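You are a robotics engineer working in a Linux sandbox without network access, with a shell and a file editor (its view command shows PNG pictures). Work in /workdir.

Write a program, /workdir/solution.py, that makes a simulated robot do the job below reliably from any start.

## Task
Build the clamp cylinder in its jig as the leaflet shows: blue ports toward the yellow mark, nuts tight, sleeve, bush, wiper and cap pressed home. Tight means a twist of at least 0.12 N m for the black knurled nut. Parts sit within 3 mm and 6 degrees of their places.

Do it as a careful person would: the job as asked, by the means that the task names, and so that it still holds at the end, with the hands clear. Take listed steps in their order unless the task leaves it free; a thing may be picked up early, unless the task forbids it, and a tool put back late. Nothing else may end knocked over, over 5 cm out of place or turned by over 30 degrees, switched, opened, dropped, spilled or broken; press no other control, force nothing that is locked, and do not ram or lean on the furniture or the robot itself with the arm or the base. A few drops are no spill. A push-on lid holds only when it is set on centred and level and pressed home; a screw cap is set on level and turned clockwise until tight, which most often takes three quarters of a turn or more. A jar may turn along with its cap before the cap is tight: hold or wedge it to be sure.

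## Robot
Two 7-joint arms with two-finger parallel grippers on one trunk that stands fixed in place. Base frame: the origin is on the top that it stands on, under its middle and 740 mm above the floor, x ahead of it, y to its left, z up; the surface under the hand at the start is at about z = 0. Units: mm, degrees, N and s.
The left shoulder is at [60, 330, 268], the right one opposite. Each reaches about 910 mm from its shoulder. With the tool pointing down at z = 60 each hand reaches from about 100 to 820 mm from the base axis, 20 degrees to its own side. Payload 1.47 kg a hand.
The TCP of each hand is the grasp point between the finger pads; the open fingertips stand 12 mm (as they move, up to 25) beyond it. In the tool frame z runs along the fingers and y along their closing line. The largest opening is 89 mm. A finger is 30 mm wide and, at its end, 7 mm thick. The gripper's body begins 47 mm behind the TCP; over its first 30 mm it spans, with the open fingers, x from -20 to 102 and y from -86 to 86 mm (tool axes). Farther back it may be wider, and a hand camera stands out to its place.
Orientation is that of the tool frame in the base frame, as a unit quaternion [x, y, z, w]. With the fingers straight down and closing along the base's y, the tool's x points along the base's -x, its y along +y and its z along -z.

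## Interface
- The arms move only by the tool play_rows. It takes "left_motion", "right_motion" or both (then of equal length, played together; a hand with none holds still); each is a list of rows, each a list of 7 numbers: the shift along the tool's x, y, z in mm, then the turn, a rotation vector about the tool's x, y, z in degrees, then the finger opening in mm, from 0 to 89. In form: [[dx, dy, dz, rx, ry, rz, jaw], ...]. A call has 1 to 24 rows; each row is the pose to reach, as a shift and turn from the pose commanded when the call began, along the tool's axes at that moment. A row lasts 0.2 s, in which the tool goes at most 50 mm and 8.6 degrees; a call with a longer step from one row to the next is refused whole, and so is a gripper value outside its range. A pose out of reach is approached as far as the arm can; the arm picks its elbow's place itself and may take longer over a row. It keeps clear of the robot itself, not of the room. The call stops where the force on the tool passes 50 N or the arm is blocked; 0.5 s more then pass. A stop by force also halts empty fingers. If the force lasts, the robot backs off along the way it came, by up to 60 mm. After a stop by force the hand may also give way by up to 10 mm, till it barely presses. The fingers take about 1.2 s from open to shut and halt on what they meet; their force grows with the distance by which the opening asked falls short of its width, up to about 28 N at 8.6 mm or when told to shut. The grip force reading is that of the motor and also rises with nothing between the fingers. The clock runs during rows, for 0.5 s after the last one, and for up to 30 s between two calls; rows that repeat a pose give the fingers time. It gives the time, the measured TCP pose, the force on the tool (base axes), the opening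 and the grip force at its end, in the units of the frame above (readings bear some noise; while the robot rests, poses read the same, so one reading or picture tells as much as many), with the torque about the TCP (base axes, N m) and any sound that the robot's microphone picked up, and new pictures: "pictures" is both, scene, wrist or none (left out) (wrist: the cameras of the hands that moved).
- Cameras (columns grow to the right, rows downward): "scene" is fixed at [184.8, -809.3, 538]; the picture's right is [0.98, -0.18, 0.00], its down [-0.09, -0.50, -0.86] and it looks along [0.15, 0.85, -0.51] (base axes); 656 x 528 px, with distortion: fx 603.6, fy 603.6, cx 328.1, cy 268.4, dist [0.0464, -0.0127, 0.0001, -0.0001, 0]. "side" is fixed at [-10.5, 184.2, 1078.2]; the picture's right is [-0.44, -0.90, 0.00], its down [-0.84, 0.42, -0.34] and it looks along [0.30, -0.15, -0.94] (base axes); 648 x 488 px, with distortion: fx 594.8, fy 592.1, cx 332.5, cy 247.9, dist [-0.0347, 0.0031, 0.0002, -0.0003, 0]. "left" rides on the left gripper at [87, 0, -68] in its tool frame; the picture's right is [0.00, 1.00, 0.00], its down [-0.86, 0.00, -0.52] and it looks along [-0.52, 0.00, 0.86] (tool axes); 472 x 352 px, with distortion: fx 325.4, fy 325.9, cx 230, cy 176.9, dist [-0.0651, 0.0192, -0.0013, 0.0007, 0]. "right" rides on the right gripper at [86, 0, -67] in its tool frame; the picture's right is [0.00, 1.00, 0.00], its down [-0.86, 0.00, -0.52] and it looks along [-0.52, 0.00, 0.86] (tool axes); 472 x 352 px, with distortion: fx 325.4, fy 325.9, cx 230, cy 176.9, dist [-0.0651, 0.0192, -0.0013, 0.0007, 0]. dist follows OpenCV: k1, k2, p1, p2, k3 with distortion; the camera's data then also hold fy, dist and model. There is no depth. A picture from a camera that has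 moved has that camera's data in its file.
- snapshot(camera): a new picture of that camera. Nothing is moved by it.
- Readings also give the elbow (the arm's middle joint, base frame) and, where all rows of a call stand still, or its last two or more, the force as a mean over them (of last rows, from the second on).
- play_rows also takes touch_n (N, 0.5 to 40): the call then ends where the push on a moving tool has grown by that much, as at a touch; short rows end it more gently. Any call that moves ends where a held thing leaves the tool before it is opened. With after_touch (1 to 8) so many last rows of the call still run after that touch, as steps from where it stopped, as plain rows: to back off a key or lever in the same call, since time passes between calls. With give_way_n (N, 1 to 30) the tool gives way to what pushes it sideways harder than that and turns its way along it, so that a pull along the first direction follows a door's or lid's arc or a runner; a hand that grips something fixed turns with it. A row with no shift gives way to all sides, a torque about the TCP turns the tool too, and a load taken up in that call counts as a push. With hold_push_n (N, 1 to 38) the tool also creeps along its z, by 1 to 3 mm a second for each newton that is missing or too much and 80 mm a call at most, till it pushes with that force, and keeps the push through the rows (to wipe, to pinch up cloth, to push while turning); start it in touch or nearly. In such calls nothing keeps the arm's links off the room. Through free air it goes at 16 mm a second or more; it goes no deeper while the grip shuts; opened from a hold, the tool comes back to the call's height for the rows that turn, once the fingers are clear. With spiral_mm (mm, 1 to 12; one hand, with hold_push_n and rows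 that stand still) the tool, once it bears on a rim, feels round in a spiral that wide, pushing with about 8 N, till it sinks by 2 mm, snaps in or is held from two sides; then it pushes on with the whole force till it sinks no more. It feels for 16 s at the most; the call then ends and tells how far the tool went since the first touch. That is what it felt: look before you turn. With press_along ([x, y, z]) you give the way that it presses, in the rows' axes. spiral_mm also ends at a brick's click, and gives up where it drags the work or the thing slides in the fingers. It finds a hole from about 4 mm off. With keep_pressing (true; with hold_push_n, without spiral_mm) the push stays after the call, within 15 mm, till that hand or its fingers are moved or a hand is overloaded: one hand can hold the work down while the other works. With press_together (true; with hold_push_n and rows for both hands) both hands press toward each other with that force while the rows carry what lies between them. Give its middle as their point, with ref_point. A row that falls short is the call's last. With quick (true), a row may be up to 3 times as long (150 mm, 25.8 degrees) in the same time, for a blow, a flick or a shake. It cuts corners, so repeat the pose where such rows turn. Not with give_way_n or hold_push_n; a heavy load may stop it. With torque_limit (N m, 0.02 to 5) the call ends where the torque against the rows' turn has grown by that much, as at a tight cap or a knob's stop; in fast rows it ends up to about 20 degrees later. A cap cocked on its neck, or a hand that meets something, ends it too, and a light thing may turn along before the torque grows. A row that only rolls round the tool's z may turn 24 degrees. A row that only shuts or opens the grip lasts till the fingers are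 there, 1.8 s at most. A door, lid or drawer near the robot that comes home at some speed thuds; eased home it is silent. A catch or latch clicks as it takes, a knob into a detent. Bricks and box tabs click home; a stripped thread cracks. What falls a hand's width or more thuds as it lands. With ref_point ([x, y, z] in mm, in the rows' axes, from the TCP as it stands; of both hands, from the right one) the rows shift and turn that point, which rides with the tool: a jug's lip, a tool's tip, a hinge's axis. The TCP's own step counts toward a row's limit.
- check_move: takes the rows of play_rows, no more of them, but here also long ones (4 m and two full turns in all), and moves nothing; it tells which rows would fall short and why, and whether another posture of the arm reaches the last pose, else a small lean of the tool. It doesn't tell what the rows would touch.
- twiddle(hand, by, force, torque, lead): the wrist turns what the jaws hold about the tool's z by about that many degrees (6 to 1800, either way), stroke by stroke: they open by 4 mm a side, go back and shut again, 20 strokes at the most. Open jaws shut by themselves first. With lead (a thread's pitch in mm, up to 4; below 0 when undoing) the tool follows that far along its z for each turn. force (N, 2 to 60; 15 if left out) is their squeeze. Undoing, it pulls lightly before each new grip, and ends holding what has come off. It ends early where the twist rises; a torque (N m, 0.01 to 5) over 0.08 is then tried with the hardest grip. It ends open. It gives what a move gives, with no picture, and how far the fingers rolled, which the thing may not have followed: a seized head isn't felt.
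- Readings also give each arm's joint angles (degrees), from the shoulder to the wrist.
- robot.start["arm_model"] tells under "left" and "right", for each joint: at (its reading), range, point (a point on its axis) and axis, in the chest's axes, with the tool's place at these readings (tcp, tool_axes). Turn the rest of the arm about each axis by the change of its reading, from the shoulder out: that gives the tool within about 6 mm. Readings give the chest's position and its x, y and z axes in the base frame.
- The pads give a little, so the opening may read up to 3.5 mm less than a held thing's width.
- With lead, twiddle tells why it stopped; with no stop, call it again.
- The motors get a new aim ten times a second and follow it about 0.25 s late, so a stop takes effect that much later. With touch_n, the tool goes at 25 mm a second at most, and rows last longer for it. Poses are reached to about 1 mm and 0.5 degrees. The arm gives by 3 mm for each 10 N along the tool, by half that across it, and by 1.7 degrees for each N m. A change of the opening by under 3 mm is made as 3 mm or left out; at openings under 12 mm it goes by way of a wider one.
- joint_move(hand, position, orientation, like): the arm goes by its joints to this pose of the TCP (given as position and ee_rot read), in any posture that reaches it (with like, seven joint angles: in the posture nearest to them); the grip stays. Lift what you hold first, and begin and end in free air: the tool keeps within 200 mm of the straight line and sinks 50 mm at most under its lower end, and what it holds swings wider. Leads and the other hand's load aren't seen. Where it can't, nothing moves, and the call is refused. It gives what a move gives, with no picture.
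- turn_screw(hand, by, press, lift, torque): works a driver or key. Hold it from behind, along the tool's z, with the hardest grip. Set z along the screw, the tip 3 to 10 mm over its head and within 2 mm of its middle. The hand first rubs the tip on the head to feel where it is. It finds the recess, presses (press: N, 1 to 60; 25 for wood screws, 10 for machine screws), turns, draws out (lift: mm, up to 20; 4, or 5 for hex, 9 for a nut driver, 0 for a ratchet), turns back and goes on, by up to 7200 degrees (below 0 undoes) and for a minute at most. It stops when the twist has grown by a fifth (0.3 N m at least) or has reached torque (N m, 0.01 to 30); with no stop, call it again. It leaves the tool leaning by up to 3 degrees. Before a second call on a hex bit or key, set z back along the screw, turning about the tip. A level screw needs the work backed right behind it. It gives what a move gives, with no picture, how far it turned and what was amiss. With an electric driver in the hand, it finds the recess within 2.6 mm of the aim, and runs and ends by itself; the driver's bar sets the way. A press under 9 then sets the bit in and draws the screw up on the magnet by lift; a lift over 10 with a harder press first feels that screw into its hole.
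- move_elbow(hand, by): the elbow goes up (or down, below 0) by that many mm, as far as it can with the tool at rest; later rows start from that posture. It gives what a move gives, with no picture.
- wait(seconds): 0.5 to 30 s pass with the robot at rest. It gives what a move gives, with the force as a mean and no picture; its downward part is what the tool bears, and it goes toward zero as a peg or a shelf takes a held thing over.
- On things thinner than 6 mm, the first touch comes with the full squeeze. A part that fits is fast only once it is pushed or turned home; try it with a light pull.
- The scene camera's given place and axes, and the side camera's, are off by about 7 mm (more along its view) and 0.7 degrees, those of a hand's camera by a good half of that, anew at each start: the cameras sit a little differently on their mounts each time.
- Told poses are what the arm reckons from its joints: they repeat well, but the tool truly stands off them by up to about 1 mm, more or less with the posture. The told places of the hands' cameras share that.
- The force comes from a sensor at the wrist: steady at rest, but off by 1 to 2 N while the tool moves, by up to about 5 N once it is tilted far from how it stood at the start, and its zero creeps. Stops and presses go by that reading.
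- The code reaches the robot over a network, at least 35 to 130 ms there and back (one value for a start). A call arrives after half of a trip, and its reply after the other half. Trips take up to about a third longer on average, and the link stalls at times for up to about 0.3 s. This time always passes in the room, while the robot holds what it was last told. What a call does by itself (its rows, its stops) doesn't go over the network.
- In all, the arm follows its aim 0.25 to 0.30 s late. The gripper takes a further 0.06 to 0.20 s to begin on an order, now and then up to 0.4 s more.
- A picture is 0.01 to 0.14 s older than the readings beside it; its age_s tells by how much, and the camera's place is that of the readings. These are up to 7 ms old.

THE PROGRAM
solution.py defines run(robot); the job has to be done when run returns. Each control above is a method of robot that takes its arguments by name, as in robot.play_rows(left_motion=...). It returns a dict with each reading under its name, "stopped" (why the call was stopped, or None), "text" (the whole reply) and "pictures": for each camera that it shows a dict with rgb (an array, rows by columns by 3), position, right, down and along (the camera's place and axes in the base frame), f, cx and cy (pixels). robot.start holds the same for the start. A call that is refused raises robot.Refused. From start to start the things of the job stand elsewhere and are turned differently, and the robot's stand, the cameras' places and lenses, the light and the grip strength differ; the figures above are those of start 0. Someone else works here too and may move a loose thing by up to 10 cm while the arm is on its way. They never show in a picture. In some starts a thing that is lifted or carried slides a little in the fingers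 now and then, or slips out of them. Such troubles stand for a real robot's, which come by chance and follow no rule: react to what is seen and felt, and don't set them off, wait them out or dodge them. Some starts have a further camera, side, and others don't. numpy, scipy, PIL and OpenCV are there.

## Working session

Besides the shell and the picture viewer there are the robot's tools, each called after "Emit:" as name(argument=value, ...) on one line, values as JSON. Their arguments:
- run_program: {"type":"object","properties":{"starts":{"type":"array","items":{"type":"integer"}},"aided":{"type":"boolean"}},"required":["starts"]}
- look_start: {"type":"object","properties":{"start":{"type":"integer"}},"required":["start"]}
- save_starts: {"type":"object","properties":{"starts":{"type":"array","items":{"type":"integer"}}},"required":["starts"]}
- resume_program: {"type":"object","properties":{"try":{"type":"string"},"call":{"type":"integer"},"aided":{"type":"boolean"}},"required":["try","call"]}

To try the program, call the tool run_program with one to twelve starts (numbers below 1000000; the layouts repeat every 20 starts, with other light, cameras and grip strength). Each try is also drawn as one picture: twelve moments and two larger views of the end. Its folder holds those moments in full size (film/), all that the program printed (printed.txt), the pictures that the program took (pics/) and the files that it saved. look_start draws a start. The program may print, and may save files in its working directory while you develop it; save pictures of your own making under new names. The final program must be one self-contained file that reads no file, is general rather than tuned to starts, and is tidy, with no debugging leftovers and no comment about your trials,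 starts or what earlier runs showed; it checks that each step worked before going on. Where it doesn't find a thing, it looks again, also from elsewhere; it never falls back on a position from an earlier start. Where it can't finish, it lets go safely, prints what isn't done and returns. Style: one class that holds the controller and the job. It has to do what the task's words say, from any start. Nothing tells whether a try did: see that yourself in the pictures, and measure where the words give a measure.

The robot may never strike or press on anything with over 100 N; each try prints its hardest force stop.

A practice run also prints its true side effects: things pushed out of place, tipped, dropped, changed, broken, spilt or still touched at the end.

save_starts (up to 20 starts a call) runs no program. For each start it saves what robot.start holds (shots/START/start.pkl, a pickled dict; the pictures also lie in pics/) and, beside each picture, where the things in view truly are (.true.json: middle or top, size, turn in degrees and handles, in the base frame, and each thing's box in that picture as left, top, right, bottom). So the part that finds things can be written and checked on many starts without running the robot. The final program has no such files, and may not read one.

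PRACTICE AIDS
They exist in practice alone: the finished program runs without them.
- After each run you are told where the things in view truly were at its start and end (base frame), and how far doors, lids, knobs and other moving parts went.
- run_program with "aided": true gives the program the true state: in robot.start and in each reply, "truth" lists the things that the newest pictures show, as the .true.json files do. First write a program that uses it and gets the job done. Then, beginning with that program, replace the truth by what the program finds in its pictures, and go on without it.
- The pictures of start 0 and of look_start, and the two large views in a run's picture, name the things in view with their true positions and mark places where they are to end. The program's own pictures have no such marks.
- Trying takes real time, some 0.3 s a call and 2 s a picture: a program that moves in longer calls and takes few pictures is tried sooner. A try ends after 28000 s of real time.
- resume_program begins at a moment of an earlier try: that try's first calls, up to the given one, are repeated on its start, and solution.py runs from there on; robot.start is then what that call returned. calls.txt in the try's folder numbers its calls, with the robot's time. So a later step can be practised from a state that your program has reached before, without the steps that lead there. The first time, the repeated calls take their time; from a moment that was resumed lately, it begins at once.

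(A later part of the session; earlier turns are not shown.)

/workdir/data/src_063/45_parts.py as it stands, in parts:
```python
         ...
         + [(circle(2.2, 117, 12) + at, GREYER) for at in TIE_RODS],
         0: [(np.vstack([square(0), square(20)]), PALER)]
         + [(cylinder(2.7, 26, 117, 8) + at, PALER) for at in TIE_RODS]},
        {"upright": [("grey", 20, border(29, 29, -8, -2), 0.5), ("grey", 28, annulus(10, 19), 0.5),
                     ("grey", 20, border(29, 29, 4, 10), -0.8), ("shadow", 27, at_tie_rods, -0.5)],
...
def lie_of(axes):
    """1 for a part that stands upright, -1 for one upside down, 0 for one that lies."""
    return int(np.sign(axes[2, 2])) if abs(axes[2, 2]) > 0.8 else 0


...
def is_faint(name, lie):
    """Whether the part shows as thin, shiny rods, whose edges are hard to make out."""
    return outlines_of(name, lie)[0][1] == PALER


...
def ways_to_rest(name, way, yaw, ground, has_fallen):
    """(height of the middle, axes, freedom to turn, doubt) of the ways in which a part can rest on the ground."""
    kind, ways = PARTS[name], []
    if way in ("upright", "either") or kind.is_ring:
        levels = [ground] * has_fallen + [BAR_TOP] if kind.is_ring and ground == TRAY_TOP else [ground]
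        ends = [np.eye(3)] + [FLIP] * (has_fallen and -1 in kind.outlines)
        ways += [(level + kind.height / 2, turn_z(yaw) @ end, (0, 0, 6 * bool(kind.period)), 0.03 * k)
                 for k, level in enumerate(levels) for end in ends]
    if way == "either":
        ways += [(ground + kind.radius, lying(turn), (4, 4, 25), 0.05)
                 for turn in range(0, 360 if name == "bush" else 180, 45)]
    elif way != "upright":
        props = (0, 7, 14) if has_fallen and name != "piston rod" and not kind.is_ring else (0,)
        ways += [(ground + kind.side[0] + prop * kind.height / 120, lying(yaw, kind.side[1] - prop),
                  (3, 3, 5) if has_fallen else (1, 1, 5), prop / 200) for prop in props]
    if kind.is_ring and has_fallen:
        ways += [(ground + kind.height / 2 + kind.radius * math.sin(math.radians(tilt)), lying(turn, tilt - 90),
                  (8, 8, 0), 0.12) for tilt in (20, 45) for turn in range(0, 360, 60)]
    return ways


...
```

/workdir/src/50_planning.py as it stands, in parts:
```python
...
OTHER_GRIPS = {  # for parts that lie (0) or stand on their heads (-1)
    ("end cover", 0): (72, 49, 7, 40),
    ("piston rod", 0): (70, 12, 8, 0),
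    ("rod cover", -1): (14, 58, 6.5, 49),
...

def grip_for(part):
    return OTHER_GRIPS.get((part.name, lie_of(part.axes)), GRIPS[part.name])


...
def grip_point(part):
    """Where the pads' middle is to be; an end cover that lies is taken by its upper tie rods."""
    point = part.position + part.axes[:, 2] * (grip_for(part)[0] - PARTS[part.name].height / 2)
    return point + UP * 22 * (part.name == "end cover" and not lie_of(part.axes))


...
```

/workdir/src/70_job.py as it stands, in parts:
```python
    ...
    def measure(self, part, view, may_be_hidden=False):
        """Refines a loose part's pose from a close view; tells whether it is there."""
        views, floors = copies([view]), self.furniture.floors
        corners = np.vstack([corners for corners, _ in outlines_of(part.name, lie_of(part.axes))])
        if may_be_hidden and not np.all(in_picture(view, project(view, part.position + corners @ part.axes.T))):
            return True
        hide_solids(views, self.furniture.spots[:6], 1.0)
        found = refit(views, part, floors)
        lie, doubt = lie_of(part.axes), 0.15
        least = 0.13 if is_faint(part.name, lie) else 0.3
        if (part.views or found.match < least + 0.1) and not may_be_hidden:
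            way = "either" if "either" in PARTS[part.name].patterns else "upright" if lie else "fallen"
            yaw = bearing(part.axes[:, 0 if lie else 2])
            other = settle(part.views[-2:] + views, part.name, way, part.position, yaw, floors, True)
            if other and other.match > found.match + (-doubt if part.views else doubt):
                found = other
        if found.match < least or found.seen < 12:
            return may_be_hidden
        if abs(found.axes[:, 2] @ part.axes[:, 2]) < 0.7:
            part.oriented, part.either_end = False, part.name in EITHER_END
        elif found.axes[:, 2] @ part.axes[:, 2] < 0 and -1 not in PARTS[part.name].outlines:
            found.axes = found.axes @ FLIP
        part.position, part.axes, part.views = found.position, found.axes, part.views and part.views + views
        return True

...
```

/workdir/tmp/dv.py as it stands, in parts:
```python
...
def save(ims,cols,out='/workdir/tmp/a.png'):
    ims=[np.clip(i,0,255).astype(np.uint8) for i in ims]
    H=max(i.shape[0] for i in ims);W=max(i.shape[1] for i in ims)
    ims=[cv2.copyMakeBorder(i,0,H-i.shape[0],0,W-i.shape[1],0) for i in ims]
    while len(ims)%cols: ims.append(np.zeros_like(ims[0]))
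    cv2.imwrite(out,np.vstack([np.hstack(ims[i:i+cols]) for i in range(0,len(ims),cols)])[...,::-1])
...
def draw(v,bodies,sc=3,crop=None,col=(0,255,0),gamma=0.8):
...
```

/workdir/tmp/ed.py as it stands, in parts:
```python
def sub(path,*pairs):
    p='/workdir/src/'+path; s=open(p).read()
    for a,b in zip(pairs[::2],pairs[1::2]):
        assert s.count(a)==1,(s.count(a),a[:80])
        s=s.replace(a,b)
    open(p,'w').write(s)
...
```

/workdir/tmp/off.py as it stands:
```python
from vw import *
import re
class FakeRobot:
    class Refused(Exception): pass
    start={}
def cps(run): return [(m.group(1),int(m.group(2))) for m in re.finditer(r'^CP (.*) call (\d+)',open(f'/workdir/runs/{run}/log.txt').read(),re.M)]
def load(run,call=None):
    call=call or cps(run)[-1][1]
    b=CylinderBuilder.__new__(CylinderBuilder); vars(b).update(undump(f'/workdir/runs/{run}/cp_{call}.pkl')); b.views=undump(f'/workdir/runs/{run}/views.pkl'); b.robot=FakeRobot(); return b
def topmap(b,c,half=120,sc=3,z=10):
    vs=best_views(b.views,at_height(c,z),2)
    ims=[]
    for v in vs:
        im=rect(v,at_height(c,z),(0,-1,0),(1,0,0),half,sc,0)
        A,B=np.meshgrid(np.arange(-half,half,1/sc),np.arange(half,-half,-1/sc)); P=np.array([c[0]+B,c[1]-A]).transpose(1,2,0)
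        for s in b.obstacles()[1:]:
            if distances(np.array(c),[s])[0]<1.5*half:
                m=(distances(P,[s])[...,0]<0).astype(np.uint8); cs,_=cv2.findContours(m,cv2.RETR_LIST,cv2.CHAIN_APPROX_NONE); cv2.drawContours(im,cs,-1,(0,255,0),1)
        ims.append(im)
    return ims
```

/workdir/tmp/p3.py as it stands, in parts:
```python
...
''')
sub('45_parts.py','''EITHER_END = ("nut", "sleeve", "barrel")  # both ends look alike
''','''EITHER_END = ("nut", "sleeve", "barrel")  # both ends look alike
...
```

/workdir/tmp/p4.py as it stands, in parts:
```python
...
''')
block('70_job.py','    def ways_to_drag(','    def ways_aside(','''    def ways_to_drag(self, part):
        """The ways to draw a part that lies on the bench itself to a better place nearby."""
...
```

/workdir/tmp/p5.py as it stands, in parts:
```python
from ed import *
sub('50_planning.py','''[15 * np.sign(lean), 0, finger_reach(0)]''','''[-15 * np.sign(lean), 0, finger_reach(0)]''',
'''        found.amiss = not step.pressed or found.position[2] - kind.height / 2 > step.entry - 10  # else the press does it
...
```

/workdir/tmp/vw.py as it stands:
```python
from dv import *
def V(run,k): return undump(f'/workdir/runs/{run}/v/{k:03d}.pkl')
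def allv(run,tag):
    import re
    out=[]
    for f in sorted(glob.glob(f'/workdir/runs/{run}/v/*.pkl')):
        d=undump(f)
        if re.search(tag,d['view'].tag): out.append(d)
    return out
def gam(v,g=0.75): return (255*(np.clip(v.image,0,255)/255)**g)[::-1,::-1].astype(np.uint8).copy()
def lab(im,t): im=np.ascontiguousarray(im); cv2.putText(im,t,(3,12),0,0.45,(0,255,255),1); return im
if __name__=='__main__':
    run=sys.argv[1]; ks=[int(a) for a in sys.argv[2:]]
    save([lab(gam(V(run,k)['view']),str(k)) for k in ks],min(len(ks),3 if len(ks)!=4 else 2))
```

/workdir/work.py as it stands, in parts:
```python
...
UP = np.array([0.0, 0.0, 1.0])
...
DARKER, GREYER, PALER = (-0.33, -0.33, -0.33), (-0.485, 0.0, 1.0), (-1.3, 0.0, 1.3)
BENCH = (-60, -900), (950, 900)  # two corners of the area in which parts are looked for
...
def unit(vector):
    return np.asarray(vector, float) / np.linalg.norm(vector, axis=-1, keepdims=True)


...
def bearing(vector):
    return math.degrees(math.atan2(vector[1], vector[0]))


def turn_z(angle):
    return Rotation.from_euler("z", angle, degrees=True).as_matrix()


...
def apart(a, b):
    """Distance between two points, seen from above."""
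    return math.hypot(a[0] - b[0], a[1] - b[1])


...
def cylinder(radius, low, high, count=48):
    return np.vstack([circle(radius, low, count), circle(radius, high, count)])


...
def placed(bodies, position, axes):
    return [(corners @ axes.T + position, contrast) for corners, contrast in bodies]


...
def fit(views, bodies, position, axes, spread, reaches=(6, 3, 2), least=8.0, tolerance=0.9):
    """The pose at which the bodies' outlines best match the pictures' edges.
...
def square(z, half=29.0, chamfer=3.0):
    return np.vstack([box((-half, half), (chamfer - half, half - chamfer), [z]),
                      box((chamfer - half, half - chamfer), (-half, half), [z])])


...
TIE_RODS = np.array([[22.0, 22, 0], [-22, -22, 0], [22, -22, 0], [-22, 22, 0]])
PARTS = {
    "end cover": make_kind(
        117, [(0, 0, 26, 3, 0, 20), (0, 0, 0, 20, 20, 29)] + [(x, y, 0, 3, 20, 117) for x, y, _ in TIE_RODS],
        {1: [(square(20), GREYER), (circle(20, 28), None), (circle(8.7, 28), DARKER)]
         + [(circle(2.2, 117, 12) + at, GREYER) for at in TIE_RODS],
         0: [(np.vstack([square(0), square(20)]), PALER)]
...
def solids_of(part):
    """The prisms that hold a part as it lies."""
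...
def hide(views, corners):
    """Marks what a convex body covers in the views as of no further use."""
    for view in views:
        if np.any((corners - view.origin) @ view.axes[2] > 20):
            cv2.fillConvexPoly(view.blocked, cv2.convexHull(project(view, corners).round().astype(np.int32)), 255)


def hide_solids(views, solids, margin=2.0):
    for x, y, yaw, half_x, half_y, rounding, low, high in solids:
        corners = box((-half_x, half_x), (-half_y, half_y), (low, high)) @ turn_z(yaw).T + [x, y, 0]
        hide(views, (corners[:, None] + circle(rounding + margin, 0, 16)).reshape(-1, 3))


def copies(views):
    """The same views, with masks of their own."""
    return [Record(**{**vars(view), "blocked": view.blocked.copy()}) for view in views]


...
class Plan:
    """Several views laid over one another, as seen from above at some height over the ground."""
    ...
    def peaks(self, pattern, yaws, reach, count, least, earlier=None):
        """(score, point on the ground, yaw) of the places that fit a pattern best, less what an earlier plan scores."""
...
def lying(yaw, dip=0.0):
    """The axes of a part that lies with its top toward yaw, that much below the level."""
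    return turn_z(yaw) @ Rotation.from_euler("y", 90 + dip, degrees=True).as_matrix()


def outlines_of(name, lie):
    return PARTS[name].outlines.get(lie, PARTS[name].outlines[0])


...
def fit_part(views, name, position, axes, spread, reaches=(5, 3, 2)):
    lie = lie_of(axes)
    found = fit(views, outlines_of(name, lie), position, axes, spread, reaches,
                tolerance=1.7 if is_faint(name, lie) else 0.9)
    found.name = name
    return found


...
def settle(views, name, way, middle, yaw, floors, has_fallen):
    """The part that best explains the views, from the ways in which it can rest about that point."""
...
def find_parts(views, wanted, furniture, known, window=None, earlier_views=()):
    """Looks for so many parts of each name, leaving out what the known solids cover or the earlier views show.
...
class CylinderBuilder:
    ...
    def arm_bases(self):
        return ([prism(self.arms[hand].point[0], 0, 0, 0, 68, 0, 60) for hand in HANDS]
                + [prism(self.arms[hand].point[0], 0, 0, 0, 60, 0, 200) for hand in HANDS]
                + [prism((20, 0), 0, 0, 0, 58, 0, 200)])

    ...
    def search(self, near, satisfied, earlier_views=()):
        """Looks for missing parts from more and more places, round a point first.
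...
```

```bash
cd /workdir/tmp; cat > t69.py <<'E'
from off import *
import work,time
def setup(run,ks):
    b=load(run,cps(run)[0][1]); ds=[V(run,k) for k in ks]; d=ds[-1]
    b.loose,b.built,b.held,b.unseen=d['loose'],d['built'],d['held'],None
    known=[p for p in b.loose if not PARTS[p.name].is_ring]
    known=b.arm_bases()+[s for p in known+b.built for s in solids_of(p)]
    vs=[d['view'] for d in ds]
    T=[t for v in vs for t in v.truth or [] if t['name']=='end cover'][0]
    ev=copies(b.views); hide_solids(ev,b.first_places['end cover'],6)
    return b,vs,known,np.array(T['centre']),ev
CASES=[('063_start31',[20,21,22,23]),('063_start31',[23]),('063_start31',[25,26,27,28]),('063_start37',[19,20,21,22]),('063_start37',[20,21,22,23]),('063_start37',[23]),('063_start23',[22]),('063_start23',[25]),('063_start32',[23]),('063_start32',[23,24])]
if __name__=='__main__':
  for run,ks in CASES:
    b,vs,known,c,ev=setup(run,ks)
    calls=[]
    o=work.settle
    def spy(*a):
        r=o(*a); calls.append((a[2],a[3],a[4],r)); return r
    work.settle=spy
    t=time.time(); f=find_parts(vs,{'end cover':1},b.furniture,known,(c[:2]-260,c[:2]+260),ev); t=time.time()-t
    work.settle=o
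    print(run,ks,c,[(p.position.round(0),p.axes[:,2].round(2).tolist(),round(p.match,2),round(p.quality,2)) for p in f],round(t,1))
    for way,m,yaw,r in calls:
        if apart(m,c)<70 and r: print('     ',way,(m-c).round(0),yaw,'->',(r.position-c).round(0),r.axes[:,2].round(2),round(r.match,2))
E
python3 t69.py
```

```text
063_start31 [20, 21, 22, 23] [308. 138.  49.] [] 2.6
      upright [  6. -28.  10.] 30.0 -> [  7. -29.   8.] [-0.  0.  1.] 0.17
      fallen [ 0.  2. -4.] 114.0 -> [ 0. -4.  3.] [-0.42  0.91  0.07] 0.23
      fallen [ 42. -22. -22.] 24.0 -> [ 45. -20. -17.] [ 0.95  0.32 -0.01] 0.11
063_start31 [23] [308. 138.  49.] [] 2.1
      upright [  6. -28.  10.] 30.0 -> [  8. -29.  10.] [-0.  0.  1.] 0.25
      upright [ 22. -56.  10.] 24.0 -> [ 26. -59.   9.] [-0.  0.  1.] 0.16
      fallen [ 0.  2. -4.] 114.0 -> [-3. -1. -4.] [-0.45  0.89 -0.05] 0.19
      fallen [ 42. -22. -22.] 24.0 -> [ 42. -21. -22.] [ 0.93  0.37 -0.06] 0.1
063_start31 [25, 26, 27, 28] [308. 138.  49.] [] 2.2
      upright [ 34. -44.  10.] 24.0 -> [ 35. -41.  12.] [-0.  0.  1.] 0.22
      upright [  2. -54.  10.] 24.0 -> [  2. -57.  10.] [-0.  0.  1.] 0.08
      upright [-44.  16.  28.] 60.0 -> [-43.  17.  28.] [-0. -0.  1.] 0.1
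      fallen [ 66. -12. -22.] 30.0 -> [ 63. -10. -22.] [ 0.88  0.47 -0.09] 0.15
      fallen [-26. -28. -22.] 162.0 -> [-24. -27. -22.] [-0.93  0.35 -0.06] 0.05
063_start37 [19, 20, 21, 22] [349. 433.  54.] [] 2.4
      upright [-12. -42.   4.] 18.0 -> [-13. -42.   4.] [ 0. -0.  1.] 0.11
      upright [ 20. -26.   4.] 54.0 -> [ 18. -24.   3.] [ 0. -0.  1.] 0.12
      fallen [-8.  4. -9.] 90.0 -> [-7.  2. -9.] [ 0.03  1.   -0.08] 0.22
      fallen [ 34.   0. -27.] 66.0 -> [ 35.   0. -27.] [ 0.51  0.86 -0.04] 0.08
      fallen [-52. -12. -27.] 138.0 -> [-49. -13. -24.] [-0.78  0.62 -0.07] 0.06
063_start37 [20, 21, 22, 23] [349. 433.  54.] [] 2.9
      upright [-10. -44.   4.] 78.0 -> [-10. -44.   5.] [-0.  0.  1.] 0.1
      upright [ 20. -26.   4.] 54.0 -> [ 19. -23.   3.] [ 0. -0.  1.] 0.12
      fallen [-8.  4. -9.] 96.0 -> [-11.   5. -17.] [-0.08  0.99 -0.06] 0.16
      fallen [ 34.   0. -27.] 66.0 -> [ 35.  -1. -27.] [ 0.46  0.88 -0.09] 0.08
063_start37 [23] [349. 433.  54.] [] 2.0
      upright [-22. -52.   4.] 36.0 -> [-24. -52.   5.] [0. 0. 1.] 0.17
      upright [ 16. -32.   4.] 30.0 -> [ 13. -34.   5.] [0. 0. 1.] 0.13
      upright [-20.  62.  22.] 78.0 -> [-20.  63.  23.] [ 0. -0.  1.] 0.06
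      fallen [ 24. -24. -27.] 24.0 -> [ 27. -22. -27.] [ 0.93  0.37 -0.01] 0.09
      fallen [-8.  4. -9.] 102.0 -> [-9.  3. -9.] [-0.21  0.97 -0.1 ] 0.12
      fallen [-54. -26. -27.] 150.0 -> [-54. -26. -27.] [-0.82  0.58  0.01] 0.1
063_start23 [22] [167. 399.  37.] [(array([168., 399.,  40.]), [-0.56, 0.82, 0.12], np.float64(0.6), np.float64(1.15))] 1.8
      upright [ 10. -14.  22.] 30.0 -> [  7. -14.  21.] [-0.  0.  1.] 0.22
      upright [ -2. -44.  22.] 84.0 -> [ -1. -42.  21.] [-0. -0.  1.] 0.1
      upright [ 30. -40.  22.] 18.0 -> [ 27. -39.  22.] [ 0. -0.  1.] 0.08
      fallen [ -6.   0. -10.] 126.0 -> [ 1. -0.  3.] [-0.56  0.82  0.12] 0.6
      fallen [ 32.  18. -10.] 96.0 -> [ 32.  17. -10.] [-0.11  0.99 -0.01] 0.05
063_start23 [25] [207. 352.  27.] [(array([206., 352.,  27.]), [-0.23, 0.97, -0.02], np.float64(0.83), np.float64(1.42))] 2.0
      upright [-10. -34.  32.] 12.0 -> [-12. -32.  32.] [-0.  0.  1.] 0.34
      upright [ 22. -36.  32.] 36.0 -> [ 21. -38.  32.] [-0. -0.  1.] 0.09
      upright [  2. -64.  32.] 24.0 -> [  1. -65.  32.] [ 0. -0.  1.] 0.2
      upright [-2. 18. 32.] 12.0 -> [-4. 16. 32.] [0. 0. 1.] 0.17
      fallen [-2.  2.  0.] 102.0 -> [-1.  0.  0.] [-0.23  0.97 -0.02] 0.83
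      fallen [-40. -16.   0.] 138.0 -> [-40. -17.  -0.] [-0.68  0.74  0.  ] 0.08
063_start32 [23] [344. -47.  27.] [] 1.8
      upright [20. 24. 32.] 60.0 -> [22. 23. 31.] [-0.  0.  1.] 0.17
      upright [-26.  -8.  32.] 66.0 -> [-20.  -9.  31.] [-0. -0.  1.] 0.32
      upright [-30. -40.  32.] 30.0 -> [-26. -39.  31.] [-0.  0.  1.] 0.13
      fallen [64.  6.  0.] 354.0 -> [68.  6. -0.] [ 0.97 -0.2  -0.13] 0.12
      fallen [-26. -30.   0.] 210.0 -> [-28. -30.  -0.] [-0.87 -0.49 -0.06] 0.08
063_start32 [23, 24] [344. -47.  27.] [(array([343., -47.,  27.]), [0.19, 0.98, -0.05], np.float64(0.67), np.float64(1.04))] 2.4
      upright [20. 26. 32.] 60.0 -> [19. 27. 29.] [-0.  0.  1.] 0.13
      upright [-28. -32.  32.] 36.0 -> [-31. -33.  34.] [ 0. -0.  1.] 0.13
      upright [-12.  28.  32.] 78.0 -> [-12.  28.  32.] [0. 0. 1.] 0.27
      upright [-48.  -6.  32.] 30.0 -> [-52.  -9.  32.] [0. 0. 1.] 0.08
      upright [ 0. 58. 32.] 66.0 -> [-4. 58. 32.] [ 0. -0.  1.] 0.26
      upright [ 2. -2. 32.] 78.0 -> [-1. -3. 31.] [0. 0. 1.] 0.29
      fallen [-2.  4.  0.] 72.0 -> [-1.  0. -0.] [ 0.19  0.98 -0.05] 0.67
      fallen [60.  2.  0.] 336.0 -> [63.  4.  3.] [ 0.97 -0.26  0.02] 0.08
      fallen [-22. -34.   0.] 216.0 -> [-25. -34.   0.] [-0.81 -0.58 -0.03] 0.07
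      fallen [10. 50.  0.] 78.0 -> [10. 48. -0.] [ 0.22  0.98 -0.01] 0.46
```

```bash
cd /workdir/tmp; cat > t70.py <<'E'
from t69 import *
ims=[]
for run,ks,yaw in (('063_start31',[23],114),('063_start37',[22],90),('063_start37',[22,23],96),('063_start37',[23],102)):
    b,vs,known,c,ev=setup(run,ks)
    vs=copies(vs); hide_solids(vs,b.furniture.spots+known)
    res=[]
    for prop in (0,8,16,24):
        for roll in (0,22,45,67):
            for dy in (0,-10,10):
                f=fit_part(vs,'end cover',c.astype(float),lying(yaw+dy,2.5-prop)@turn_z(roll),(3,3,3,5,5,5),(10,5,2))
                res.append((f.match,prop,roll,dy,f))
    res.sort(key=lambda r:-r[0])
    for m,prop,roll,dy,f in res[:4]: print(run,ks,round(m,2),prop,roll,dy,(f.position-c).round(1),round(f.tilt),round(bearing(f.axes[:,2])),f.axes[2].round(2))
    f=res[0][4]
    ims.append(draw(vs[0],placed(outlines_of('end cover',0),f.position,f.axes),3,15))
save(ims,4)
E
python3 t70.py
```

```text
063_start31 [23] 0.21 0 0 0 [-1.3 -1.9  2.4] 92 116 [-0.99 -0.12 -0.04]
063_start31 [23] 0.2 16 0 -10 [ 0.5 -3.8  2.2] 75 112 [-0.95 -0.17  0.26]
063_start31 [23] 0.19 8 0 0 [ 0.3 -5.   2. ] 83 114 [-0.98 -0.13  0.12]
063_start31 [23] 0.19 8 0 -10 [-1.  -2.2  3.3] 90 115 [-0.99 -0.12 -0.  ]
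063_start37 [22] 0.37 8 22 0 [ 1.7  0.4 -4.5] 87 88 [-0.81  0.58  0.06]
063_start37 [22] 0.37 8 22 -10 [ 1.5 -0.2 -3.1] 87 88 [-0.81  0.58  0.05]
063_start37 [22] 0.35 0 22 0 [ 1.4 -0.9 -3.4] 93 87 [-0.81  0.58 -0.05]
063_start37 [22] 0.35 0 22 -10 [ 1.4 -1.1 -2.8] 94 87 [-0.81  0.58 -0.06]
063_start37 [22, 23] 0.32 16 22 0 [ 1.  -0.7 -0.5] 71 90 [-0.75  0.57  0.33]
063_start37 [22, 23] 0.3 24 22 0 [ 0.8 -0.4  1.5] 67 89 [-0.74  0.56  0.39]
063_start37 [22, 23] 0.29 24 22 -10 [ 1.2 -0.2  0.1] 67 88 [-0.73  0.56  0.38]
063_start37 [22, 23] 0.29 16 45 -10 [ 0.9 -0.8  1.6] 72 90 [-0.71  0.63  0.32]
063_start37 [23] 0.31 8 45 0 [-0.5 -2.6 -0.6] 77 95 [-0.74  0.64  0.22]
063_start37 [23] 0.3 24 22 -10 [ 1.5 -0.6 -0. ] 67 86 [-0.72  0.58  0.4 ]
063_start37 [23] 0.3 16 22 -10 [ 1.6 -0.6  0.1] 67 86 [-0.72  0.57  0.39]
063_start37 [23] 0.3 24 45 -10 [ 0.9 -0.4  1.8] 67 86 [-0.68  0.63  0.38]
```

View /workdir/tmp/a.png

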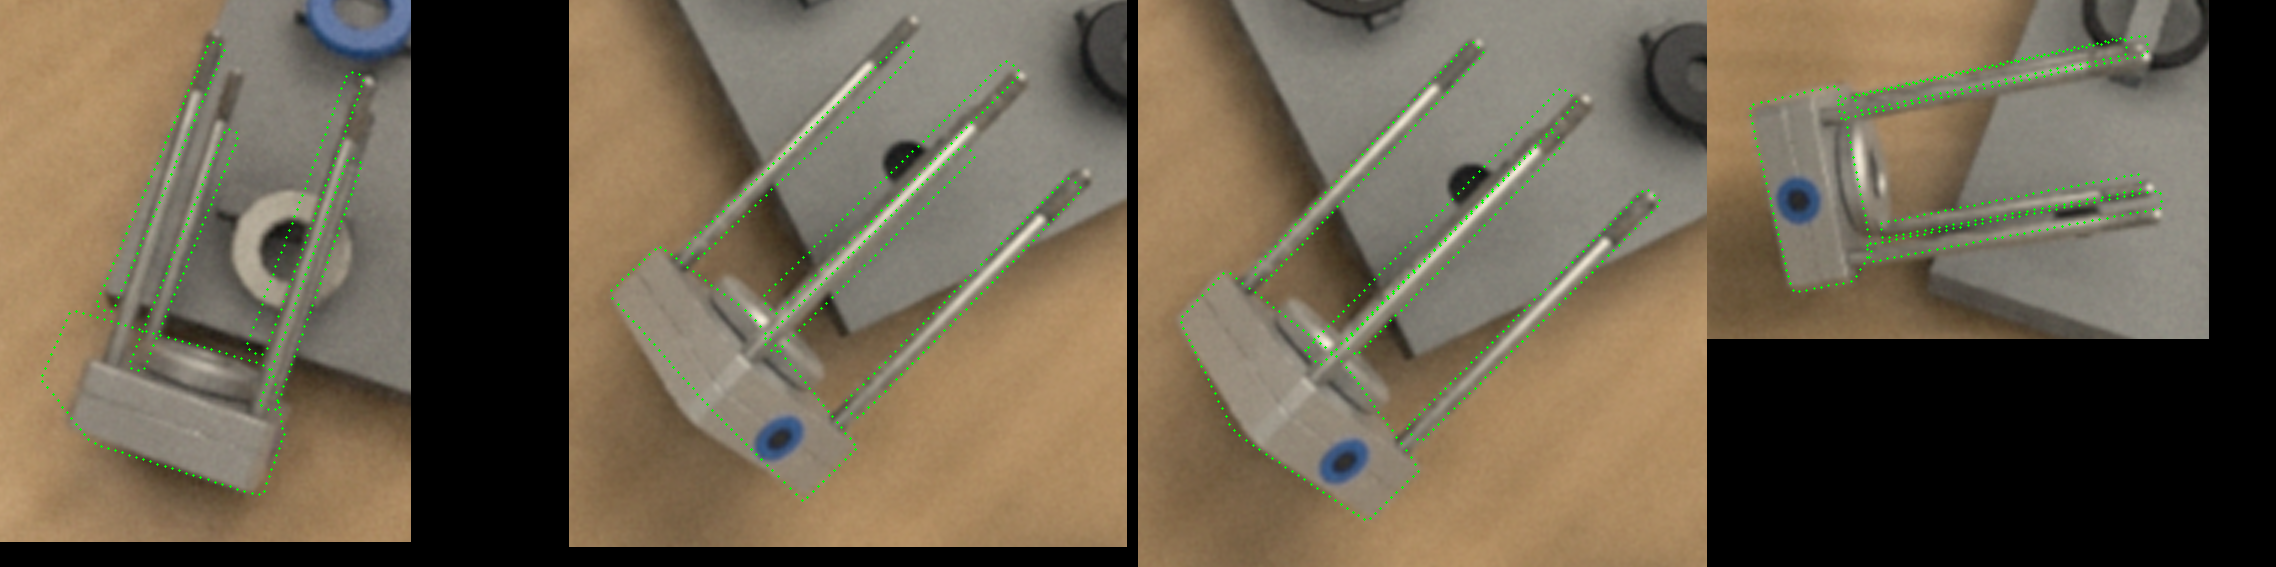

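```bash
cd /workdir/tmp; cat > t71.py <<'E'
from t69 import *
for run,n in (('063_start31',19),('063_start37',18)):
    txt=open(f'/workdir/runs/{run}/log.txt').read()
    m=re.search(r'add_parts\(\[view%d,[^\n]*\], \[\[?-?\d[^\n]*'%n,txt)
    ks=list(range(n,n+24))
    b,vs,known,c,ev=setup(run,[k for k in ks])
    vs=copies(vs); hide_solids(vs+ev,b.furniture.spots+known)
    for l in b.furniture.leaflets: hide(vs+ev,l)
    plan,earlier=(Plan(x,*BENCH,2.0,b.furniture.floors) for x in (vs,ev))
    kind=PARTS['end cover']
    for way,pattern in kind.patterns.items():
        lies=way=='fallen'
        for score,foot,yaw in plan.peaks(pattern,range(0,360 if lies else 90,6),max(58.5*lies,1.4*29)+13,6,0.15,earlier):
            f=settle(vs,'end cover',way,foot+UP*(27 if lies else 58.5),yaw,b.furniture.floors,True)
            print(run,way,round(float(score),2),foot.round(0),round(apart(foot,c)),yaw,f and round(f.match,2))
E
time python3 t71.py
```

```text
063_start31 upright 0.7 [-34. 602.   0.] 576 0.0 0.05
063_start31 upright 0.64 [-28. 438.   0.] 450 12.0 0.09
063_start31 upright 0.63 [644. 622.   0.] 589 0.0 0.12
063_start31 upright 0.62 [268. 718.   0.] 581 36.0 None
063_start31 upright 0.62 [646. 684.   0.] 642 84.0 None
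063_start31 upright 0.59 [158. 608.   0.] 493 42.0 None
063_start31 fallen 0.96 [610. 616.   0.] 565 180.0 0.2
063_start31 fallen 0.95 [610. 664.   0.] 607 180.0 0.0
063_start31 fallen 0.94 [296. 666.   0.] 528 306.0 0.0
063_start31 fallen 0.94 [428. 704.   0.] 579 300.0 0.0
063_start31 fallen 0.93 [ -36. -524.    0.] 746 270.0 0.18
063_start31 fallen 0.9 [232. 608.   0.] 476 0.0 0.1
063_start37 upright 0.64 [ 890. -194.    0.] 828 60.0 None
063_start37 upright 0.63 [ 138. -502.    0.] 959 0.0 None
063_start37 upright 0.62 [ 174. -502.    0.] 951 0.0 None
063_start37 upright 0.59 [ 180. -534.    0.] 982 84.0 None
063_start37 upright 0.55 [928. 646.   0.] 617 0.0 0.0
063_start37 upright 0.53 [928. 560.   0.] 593 12.0 0.0
063_start37 fallen 0.92 [ 170. -474.    0.] 924 354.0 0.22
063_start37 fallen 0.89 [898. 564.   0.] 564 180.0 0.13
063_start37 fallen 0.86 [866. 534.   0.] 527 18.0 0.01
063_start37 fallen 0.86 [926. 596.   0.] 600 270.0 0.02
063_start37 fallen 0.79 [830. 556.   0.] 496 96.0 0.2
063_start37 fallen 0.78 [  4. 262.   0.] 385 0.0 0.01
real	0m16.768s
user	0m16.543s
sys	0m0.337s
```

```bash
cd /workdir/tmp; grep -n "^PALER\|^GREYER\|^DARKER\|PALER *=" ../src/*.py | head; cat > t72.py <<'E'
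from t69 import *
import work
blk=np.vstack([square(0),square(20)])-UP*58.5
def rods(r,c): return [(cylinder(r,26,117,8)+at-UP*58.5,c) for at in TIE_RODS]
VAR={'cur':[(blk,PALER)]+rods(2.7,PALER),'grey':[(blk,GREYER)]+rods(2.7,PALER),'none':[(blk,GREYER)]+rods(2.7,None),'thin':[(blk,GREYER)]+rods(1.5,PALER),'blk':[(blk,GREYER)]}
for run,ks,yaw,tilt,rolls in (('063_start31',[23],115,67,(0,)),('063_start31',[23,32],115,67,(0,)),('063_start37',[22],90,73,(30,40)),('063_start37',[22,23],90,73,(30,40)),('063_start23',[22],125,82,(0,)),('063_start32',[24],79,92,(0,))):
    b,vs,known,c,ev=setup(run,ks)
    vs=copies(vs); hide_solids(vs,b.furniture.spots+known)
    out=[]
    for n,B in VAR.items():
        f=max((fit(vs,B,c.astype(float),lying(yaw,tilt-90)@turn_z(r),(2,2,2,3,3,3),(5,3,2),tolerance=1.7) for r in rolls),key=lambda f:f.match)
        rng=np.random.default_rng(0)
        g=max(fit(vs,B,c+np.r_[rng.uniform(-60,60,2),0],lying(rng.uniform(0,360),tilt-90),(3,3,3,3,3,5),(8,4,2),tolerance=1.7).match for _ in range(25))
        out.append(f'{n} {f.match:.2f}/{g:.2f} e{np.linalg.norm(f.position-c):.0f} t{f.tilt:.0f}')
    print(run[-2:],ks,' | '.join(out))
E
python3 t72.py
```

```text
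../src/10_head.py:24:DARKER, GREYER, PALER = (-0.33, -0.33, -0.33), (-0.485, 0.0, 1.0), (-1.3, 0.0, 1.3)
31 [23] cur 0.16/0.12 e0 t65 | grey 0.18/0.15 e1 t62 | none 0.65/0.40 e1 t68 | thin 0.18/0.23 e2 t62 | blk 0.68/0.44 e2 t62
31 [23, 32] cur 0.24/0.14 e1 t67 | grey 0.22/0.14 e2 t67 | none 0.60/0.36 e1 t68 | thin 0.22/0.10 e1 t68 | blk 0.48/0.24 e1 t68
37 [22] cur 0.33/0.14 e3 t73 | grey 0.37/0.16 e2 t74 | none 0.50/0.22 e3 t73 | thin 0.40/0.17 e2 t74 | blk 0.71/0.25 e1 t74
37 [22, 23] cur 0.30/0.09 e2 t72 | grey 0.32/0.10 e2 t73 | none 0.61/0.22 e1 t74 | thin 0.34/0.10 e2 t72 | blk 0.70/0.25 e2 t74
23 [22] cur 0.60/0.20 e1 t83 | grey 0.59/0.20 e1 t82 | none 0.56/0.35 e2 t82 | thin 0.40/0.18 e2 t82 | blk 0.40/0.51 e1 t82
32 [24] cur 0.66/0.19 e1 t93 | grey 0.62/0.23 e1 t93 | none 0.68/0.33 e0 t93 | thin 0.48/0.23 e1 t92 | blk 0.29/0.80 e0 t92
```

```bash
cd /workdir/tmp; grep -n "is_faint" ../src/*.py; python3 - <<'E'
from ed import *
sub('45_parts.py','''         0: [(np.vstack([square(0), square(20)]), PALER)]
         + [(cylinder(2.7, 26, 117, 8) + at, PALER) for at in TIE_RODS]},
''','''         0: [(np.vstack([square(0), square(20)]), GREYER)]
         + [(cylinder(2.7, 26, 117, 8) + at, None) for at in TIE_RODS]},
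''','''    """Whether the part shows as thin, shiny rods, whose edges are hard to make out."""
    return outlines_of(name, lie)[0][1] == PALER
''','''    """Whether the part shows as thin, shiny rods, whose edges are hard to make out."""
    return lie == 0 and name in ("end cover", "piston rod")
''','''    elif way != "upright":
        props = (0, 7, 14) if has_fallen and name != "piston rod" and not kind.is_ring else (0,)
        ways += [(ground + kind.side[0] + prop * kind.height / 120, lying(yaw, kind.side[1] - prop),
                  (3, 3, 5) if has_fallen else (1, 1, 5), prop / 200) for prop in props]
''','''    elif way != "upright":
        ways += [(ground + kind.side[0], lying(yaw, kind.side[1]), (3, 3, 5) if has_fallen else (1, 1, 5), 0)]
        if has_fallen and name != "piston rod" and not kind.is_ring:  # its top may be propped up on something
            rolls = (0, 30, 60) if name == "end cover" else (0,)
            ways += [(level + kind.side[0] + 11 * bool(roll) + prop * kind.height / 120,
                      lying(yaw, kind.side[1] - prop) @ turn_z(roll), (3, 3, 5), prop / 300)
                     for level in {0, ground} for prop in (8, 16, 24) for roll in rolls]
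''')
sub('70_job.py','''least = 0.13 if is_faint(part.name, lie) else 0.3''','''least = 0.13 if part.name == "piston rod" and not lie else 0.3''')
sub('50_planning.py','''    ("end cover", 0): (72, 49, 7, 40),
''','','''def grip_for(part):
    return OTHER''','''def pinched_rods(cover):
    """The two tie rods by which to take an end cover that lies: the upper ones, or those at its sides."""
    rods = np.array(sorted(TIE_RODS @ cover.axes.T, key=lambda rod: -rod[2]))
    return min((rods[:2], rods[1:3]), key=lambda pair: abs(unit(pair[0] - pair[1])[2]))


def grip_for(part):
    if part.name == "end cover" and not lie_of(part.axes):
        width = round(apart(*pinched_rods(part))) + 5
        return 72, width, 15, width - 10
    return OTHER''','''    """Where the pads' middle is to be; an end cover that lies is taken by its upper tie rods."""
''','''    """Where the pads' middle is to be."""
''','''    return point + UP * 22 * (part.name == "end cover" and not lie_of(part.axes))
''','''    return point + pinched_rods(part).mean(0) if part.name == "end cover" and not lie_of(part.axes) else point
''')
E
cd ..; python3 build.py; python3 tmp/lint.py; cd tmp; sed -i "s/if apart(m,c)<70 and r: print/if apart(m,c)<70 and r and r.match>0.3: print/" t69.py; python3 t69.py
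```

```text
../src/45_parts.py:324:def is_faint(name, lie):
../src/45_parts.py:332:                tolerance=1.7 if is_faint(name, lie) else 0.9)
../src/70_job.py:94:        least = 0.13 if is_faint(part.name, lie) else 0.3
2315 lines
undefined set()
self.? set()
unused set() set()
long []
063_start31 [20, 21, 22, 23] [308. 138.  49.] [(array([307., 138.,  47.]), [-0.44, 0.9, -0.02], np.float64(0.49), np.float64(0.9))] 4.9
      fallen [ 0.  2. -4.] 114.0 -> [-1.  0. -2.] [-0.44  0.9  -0.02] 0.49
063_start31 [23] [308. 138.  49.] [(array([307., 139.,  45.]), [-0.45, 0.89, -0.03], np.float64(0.61), np.float64(1.05))] 3.0
      fallen [ 0.  2. -4.] 114.0 -> [-1.  1. -4.] [-0.45  0.89 -0.03] 0.61
063_start31 [25, 26, 27, 28] [308. 138.  49.] [] 3.1
063_start37 [19, 20, 21, 22] [349. 433.  54.] [] 3.9
      fallen [-8.  4. -9.] 90.0 -> [-9.  0. -9.] [-0.03  0.99 -0.13] 0.33
063_start37 [20, 21, 22, 23] [349. 433.  54.] [(array([347., 431.,  55.]), [-0.03, 0.97, 0.25], np.float64(0.45), np.float64(0.82))] 5.2
      fallen [-8.  4. -9.] 96.0 -> [-2. -2.  1.] [-0.03  0.97  0.25] 0.45
063_start37 [23] [349. 433.  54.] [(array([343., 438.,  45.]), [-0.14, 0.98, 0.11], np.float64(0.66), np.float64(1.0))] 3.0
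      fallen [-8.  4. -9.] 102.0 -> [-6.  5. -9.] [-0.14  0.98  0.11] 0.66
063_start23 [22] [167. 399.  37.] [(array([165., 400.,  35.]), [-0.54, 0.83, 0.15], np.float64(0.57), np.float64(1.12))] 2.5
      fallen [ -6.   0. -10.] 126.0 -> [-2.  1. -2.] [-0.54  0.83  0.15] 0.57
063_start23 [25] [207. 352.  27.] [(array([207., 353.,  27.]), [-0.23, 0.97, -0.02], np.float64(0.6), np.float64(1.18))] 2.9
      upright [-10. -34.  32.] 12.0 -> [-12. -32.  32.] [-0.  0.  1.] 0.34
      fallen [-2.  2.  0.] 102.0 -> [0. 1. 0.] [-0.23  0.97 -0.02] 0.6
063_start32 [23] [344. -47.  27.] [] 2.2
      upright [-26.  -8.  32.] 66.0 -> [-20.  -9.  31.] [-0. -0.  1.] 0.32
063_start32 [23, 24] [344. -47.  27.] [(array([341., -40.,  27.]), [0.3, 0.95, -0.01], np.float64(0.47), np.float64(0.84))] 3.5
      fallen [-2.  4.  0.] 72.0 -> [-3.  7. -0.] [ 0.3   0.95 -0.01] 0.47
      fallen [10. 50.  0.] 78.0 -> [10. 50. -0.] [0.28 0.96 0.02] 0.43
```

```bash
cd /workdir/tmp; cat > t73.py <<'E'
from t69 import *
import work
blk=np.vstack([square(0),square(20)])-UP*58.5
def rods(r,c): return [(cylinder(r,26,117,8)+at-UP*58.5,c) for at in TIE_RODS]
VAR={'none':[(blk,GREYER)]+rods(2.7,None),'both':[(blk,GREYER),(blk,PALER)]+rods(2.7,None)+rods(2.7,PALER),'blk2':[(blk,GREYER),(blk,PALER)]+rods(2.7,None)}
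for run,ks in (('063_start31',[23]),('063_start31',[23,32]),('063_start37',[22]),('063_start37',[23]),('063_start37',[22,23]),('063_start23',[22]),('063_start23',[22,23]),('063_start23',[25]),('063_start32',[24]),('063_start32',[23,24]),('063_start32',[24,25])):
    b,vs,known,c,ev=setup(run,ks); out=[]
    T=[t for v in vs for t in v.truth or [] if t['name']=='end cover'][0]
    for n,B in VAR.items():
        PARTS['end cover'].outlines[0]=B
        f=find_parts(vs,{'end cover':1},b.furniture,known,(c[:2]-120,c[:2]+120),ev)
        if not f: out.append(n+' -'); continue
        f=f[0]; g=settle(vs,'end cover','fallen',f.position,bearing(f.axes[:,2]),b.furniture.floors,True)
        t=lambda x: math.degrees(math.acos(x.axes[2,2]))
        out.append(f'{n} {f.match:.2f} q{f.quality:.2f} e{np.linalg.norm(f.position-c):.0f} t{t(f)-T["tilt"]:.0f} > {g.match:.2f} e{np.linalg.norm(g.position-c):.0f} t{t(g)-T["tilt"]:.0f}')
    print(run[-2:],ks,' | '.join(out))
E
time python3 t73.py
```

```text
31 [23] none 0.61 q1.05 e4 t25 > 0.68 e3 t7 | both 0.35 q0.79 e4 t25 > 0.36 e4 t25 | blk2 0.66 q1.10 e3 t8 > 0.63 e6 t11
31 [23, 32] none 0.59 q0.99 e1 t1 > 0.60 e1 t1 | both 0.42 q0.82 e1 t0 > 0.42 e1 t0 | blk2 0.60 q1.00 e1 t1 > 0.59 e1 t1
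37 [22] none 0.33 q0.74 e29 t24 > 0.34 e30 t19 | both - | blk2 0.29 q0.70 e29 t24 > 0.33 e30 t23
37 [23] none 0.53 q0.86 e11 t13 > 0.66 e12 t12 | both - | blk2 0.51 q0.84 e12 t16 > 0.57 e16 t12
37 [22, 23] none 0.37 q0.76 e16 t16 > 0.37 e16 t16 | both - | blk2 0.32 q0.71 e17 t14 > 0.33 e16 t15
23 [22] none 0.57 q1.11 e3 t-1 > 0.60 e4 t-1 | both 0.58 q1.12 e3 t-1 > 0.61 e6 t0 | blk2 0.51 q1.06 e3 t-1 > 0.53 e4 t-1
23 [22, 23] none - | both - | blk2 -
23 [25] none 0.60 q1.18 e1 t-1 > 0.64 e1 t-2 | both 0.73 q1.31 e1 t-1 > 0.72 e1 t-1 | blk2 0.61 q1.20 e1 t-2 > 0.58 e1 t-2
32 [24] none 0.51 q0.89 e5 t-1 > 0.52 e21 t-2 | both 0.63 q1.01 e1 t0 > 0.67 e1 t1 | blk2 0.43 q0.81 e5 t-1 > 0.42 e4 t-1
32 [23, 24] none 0.47 q0.84 e8 t-2 > 0.48 e21 t-6 | both 0.67 q1.03 e1 t1 > 0.63 e1 t0 | blk2 0.55 q0.92 e1 t0 > 0.57 e1 t1
32 [24, 25] none - | both - | blk2 -
real	1m42.454s
user	1m42.194s
sys	0m0.392s
```

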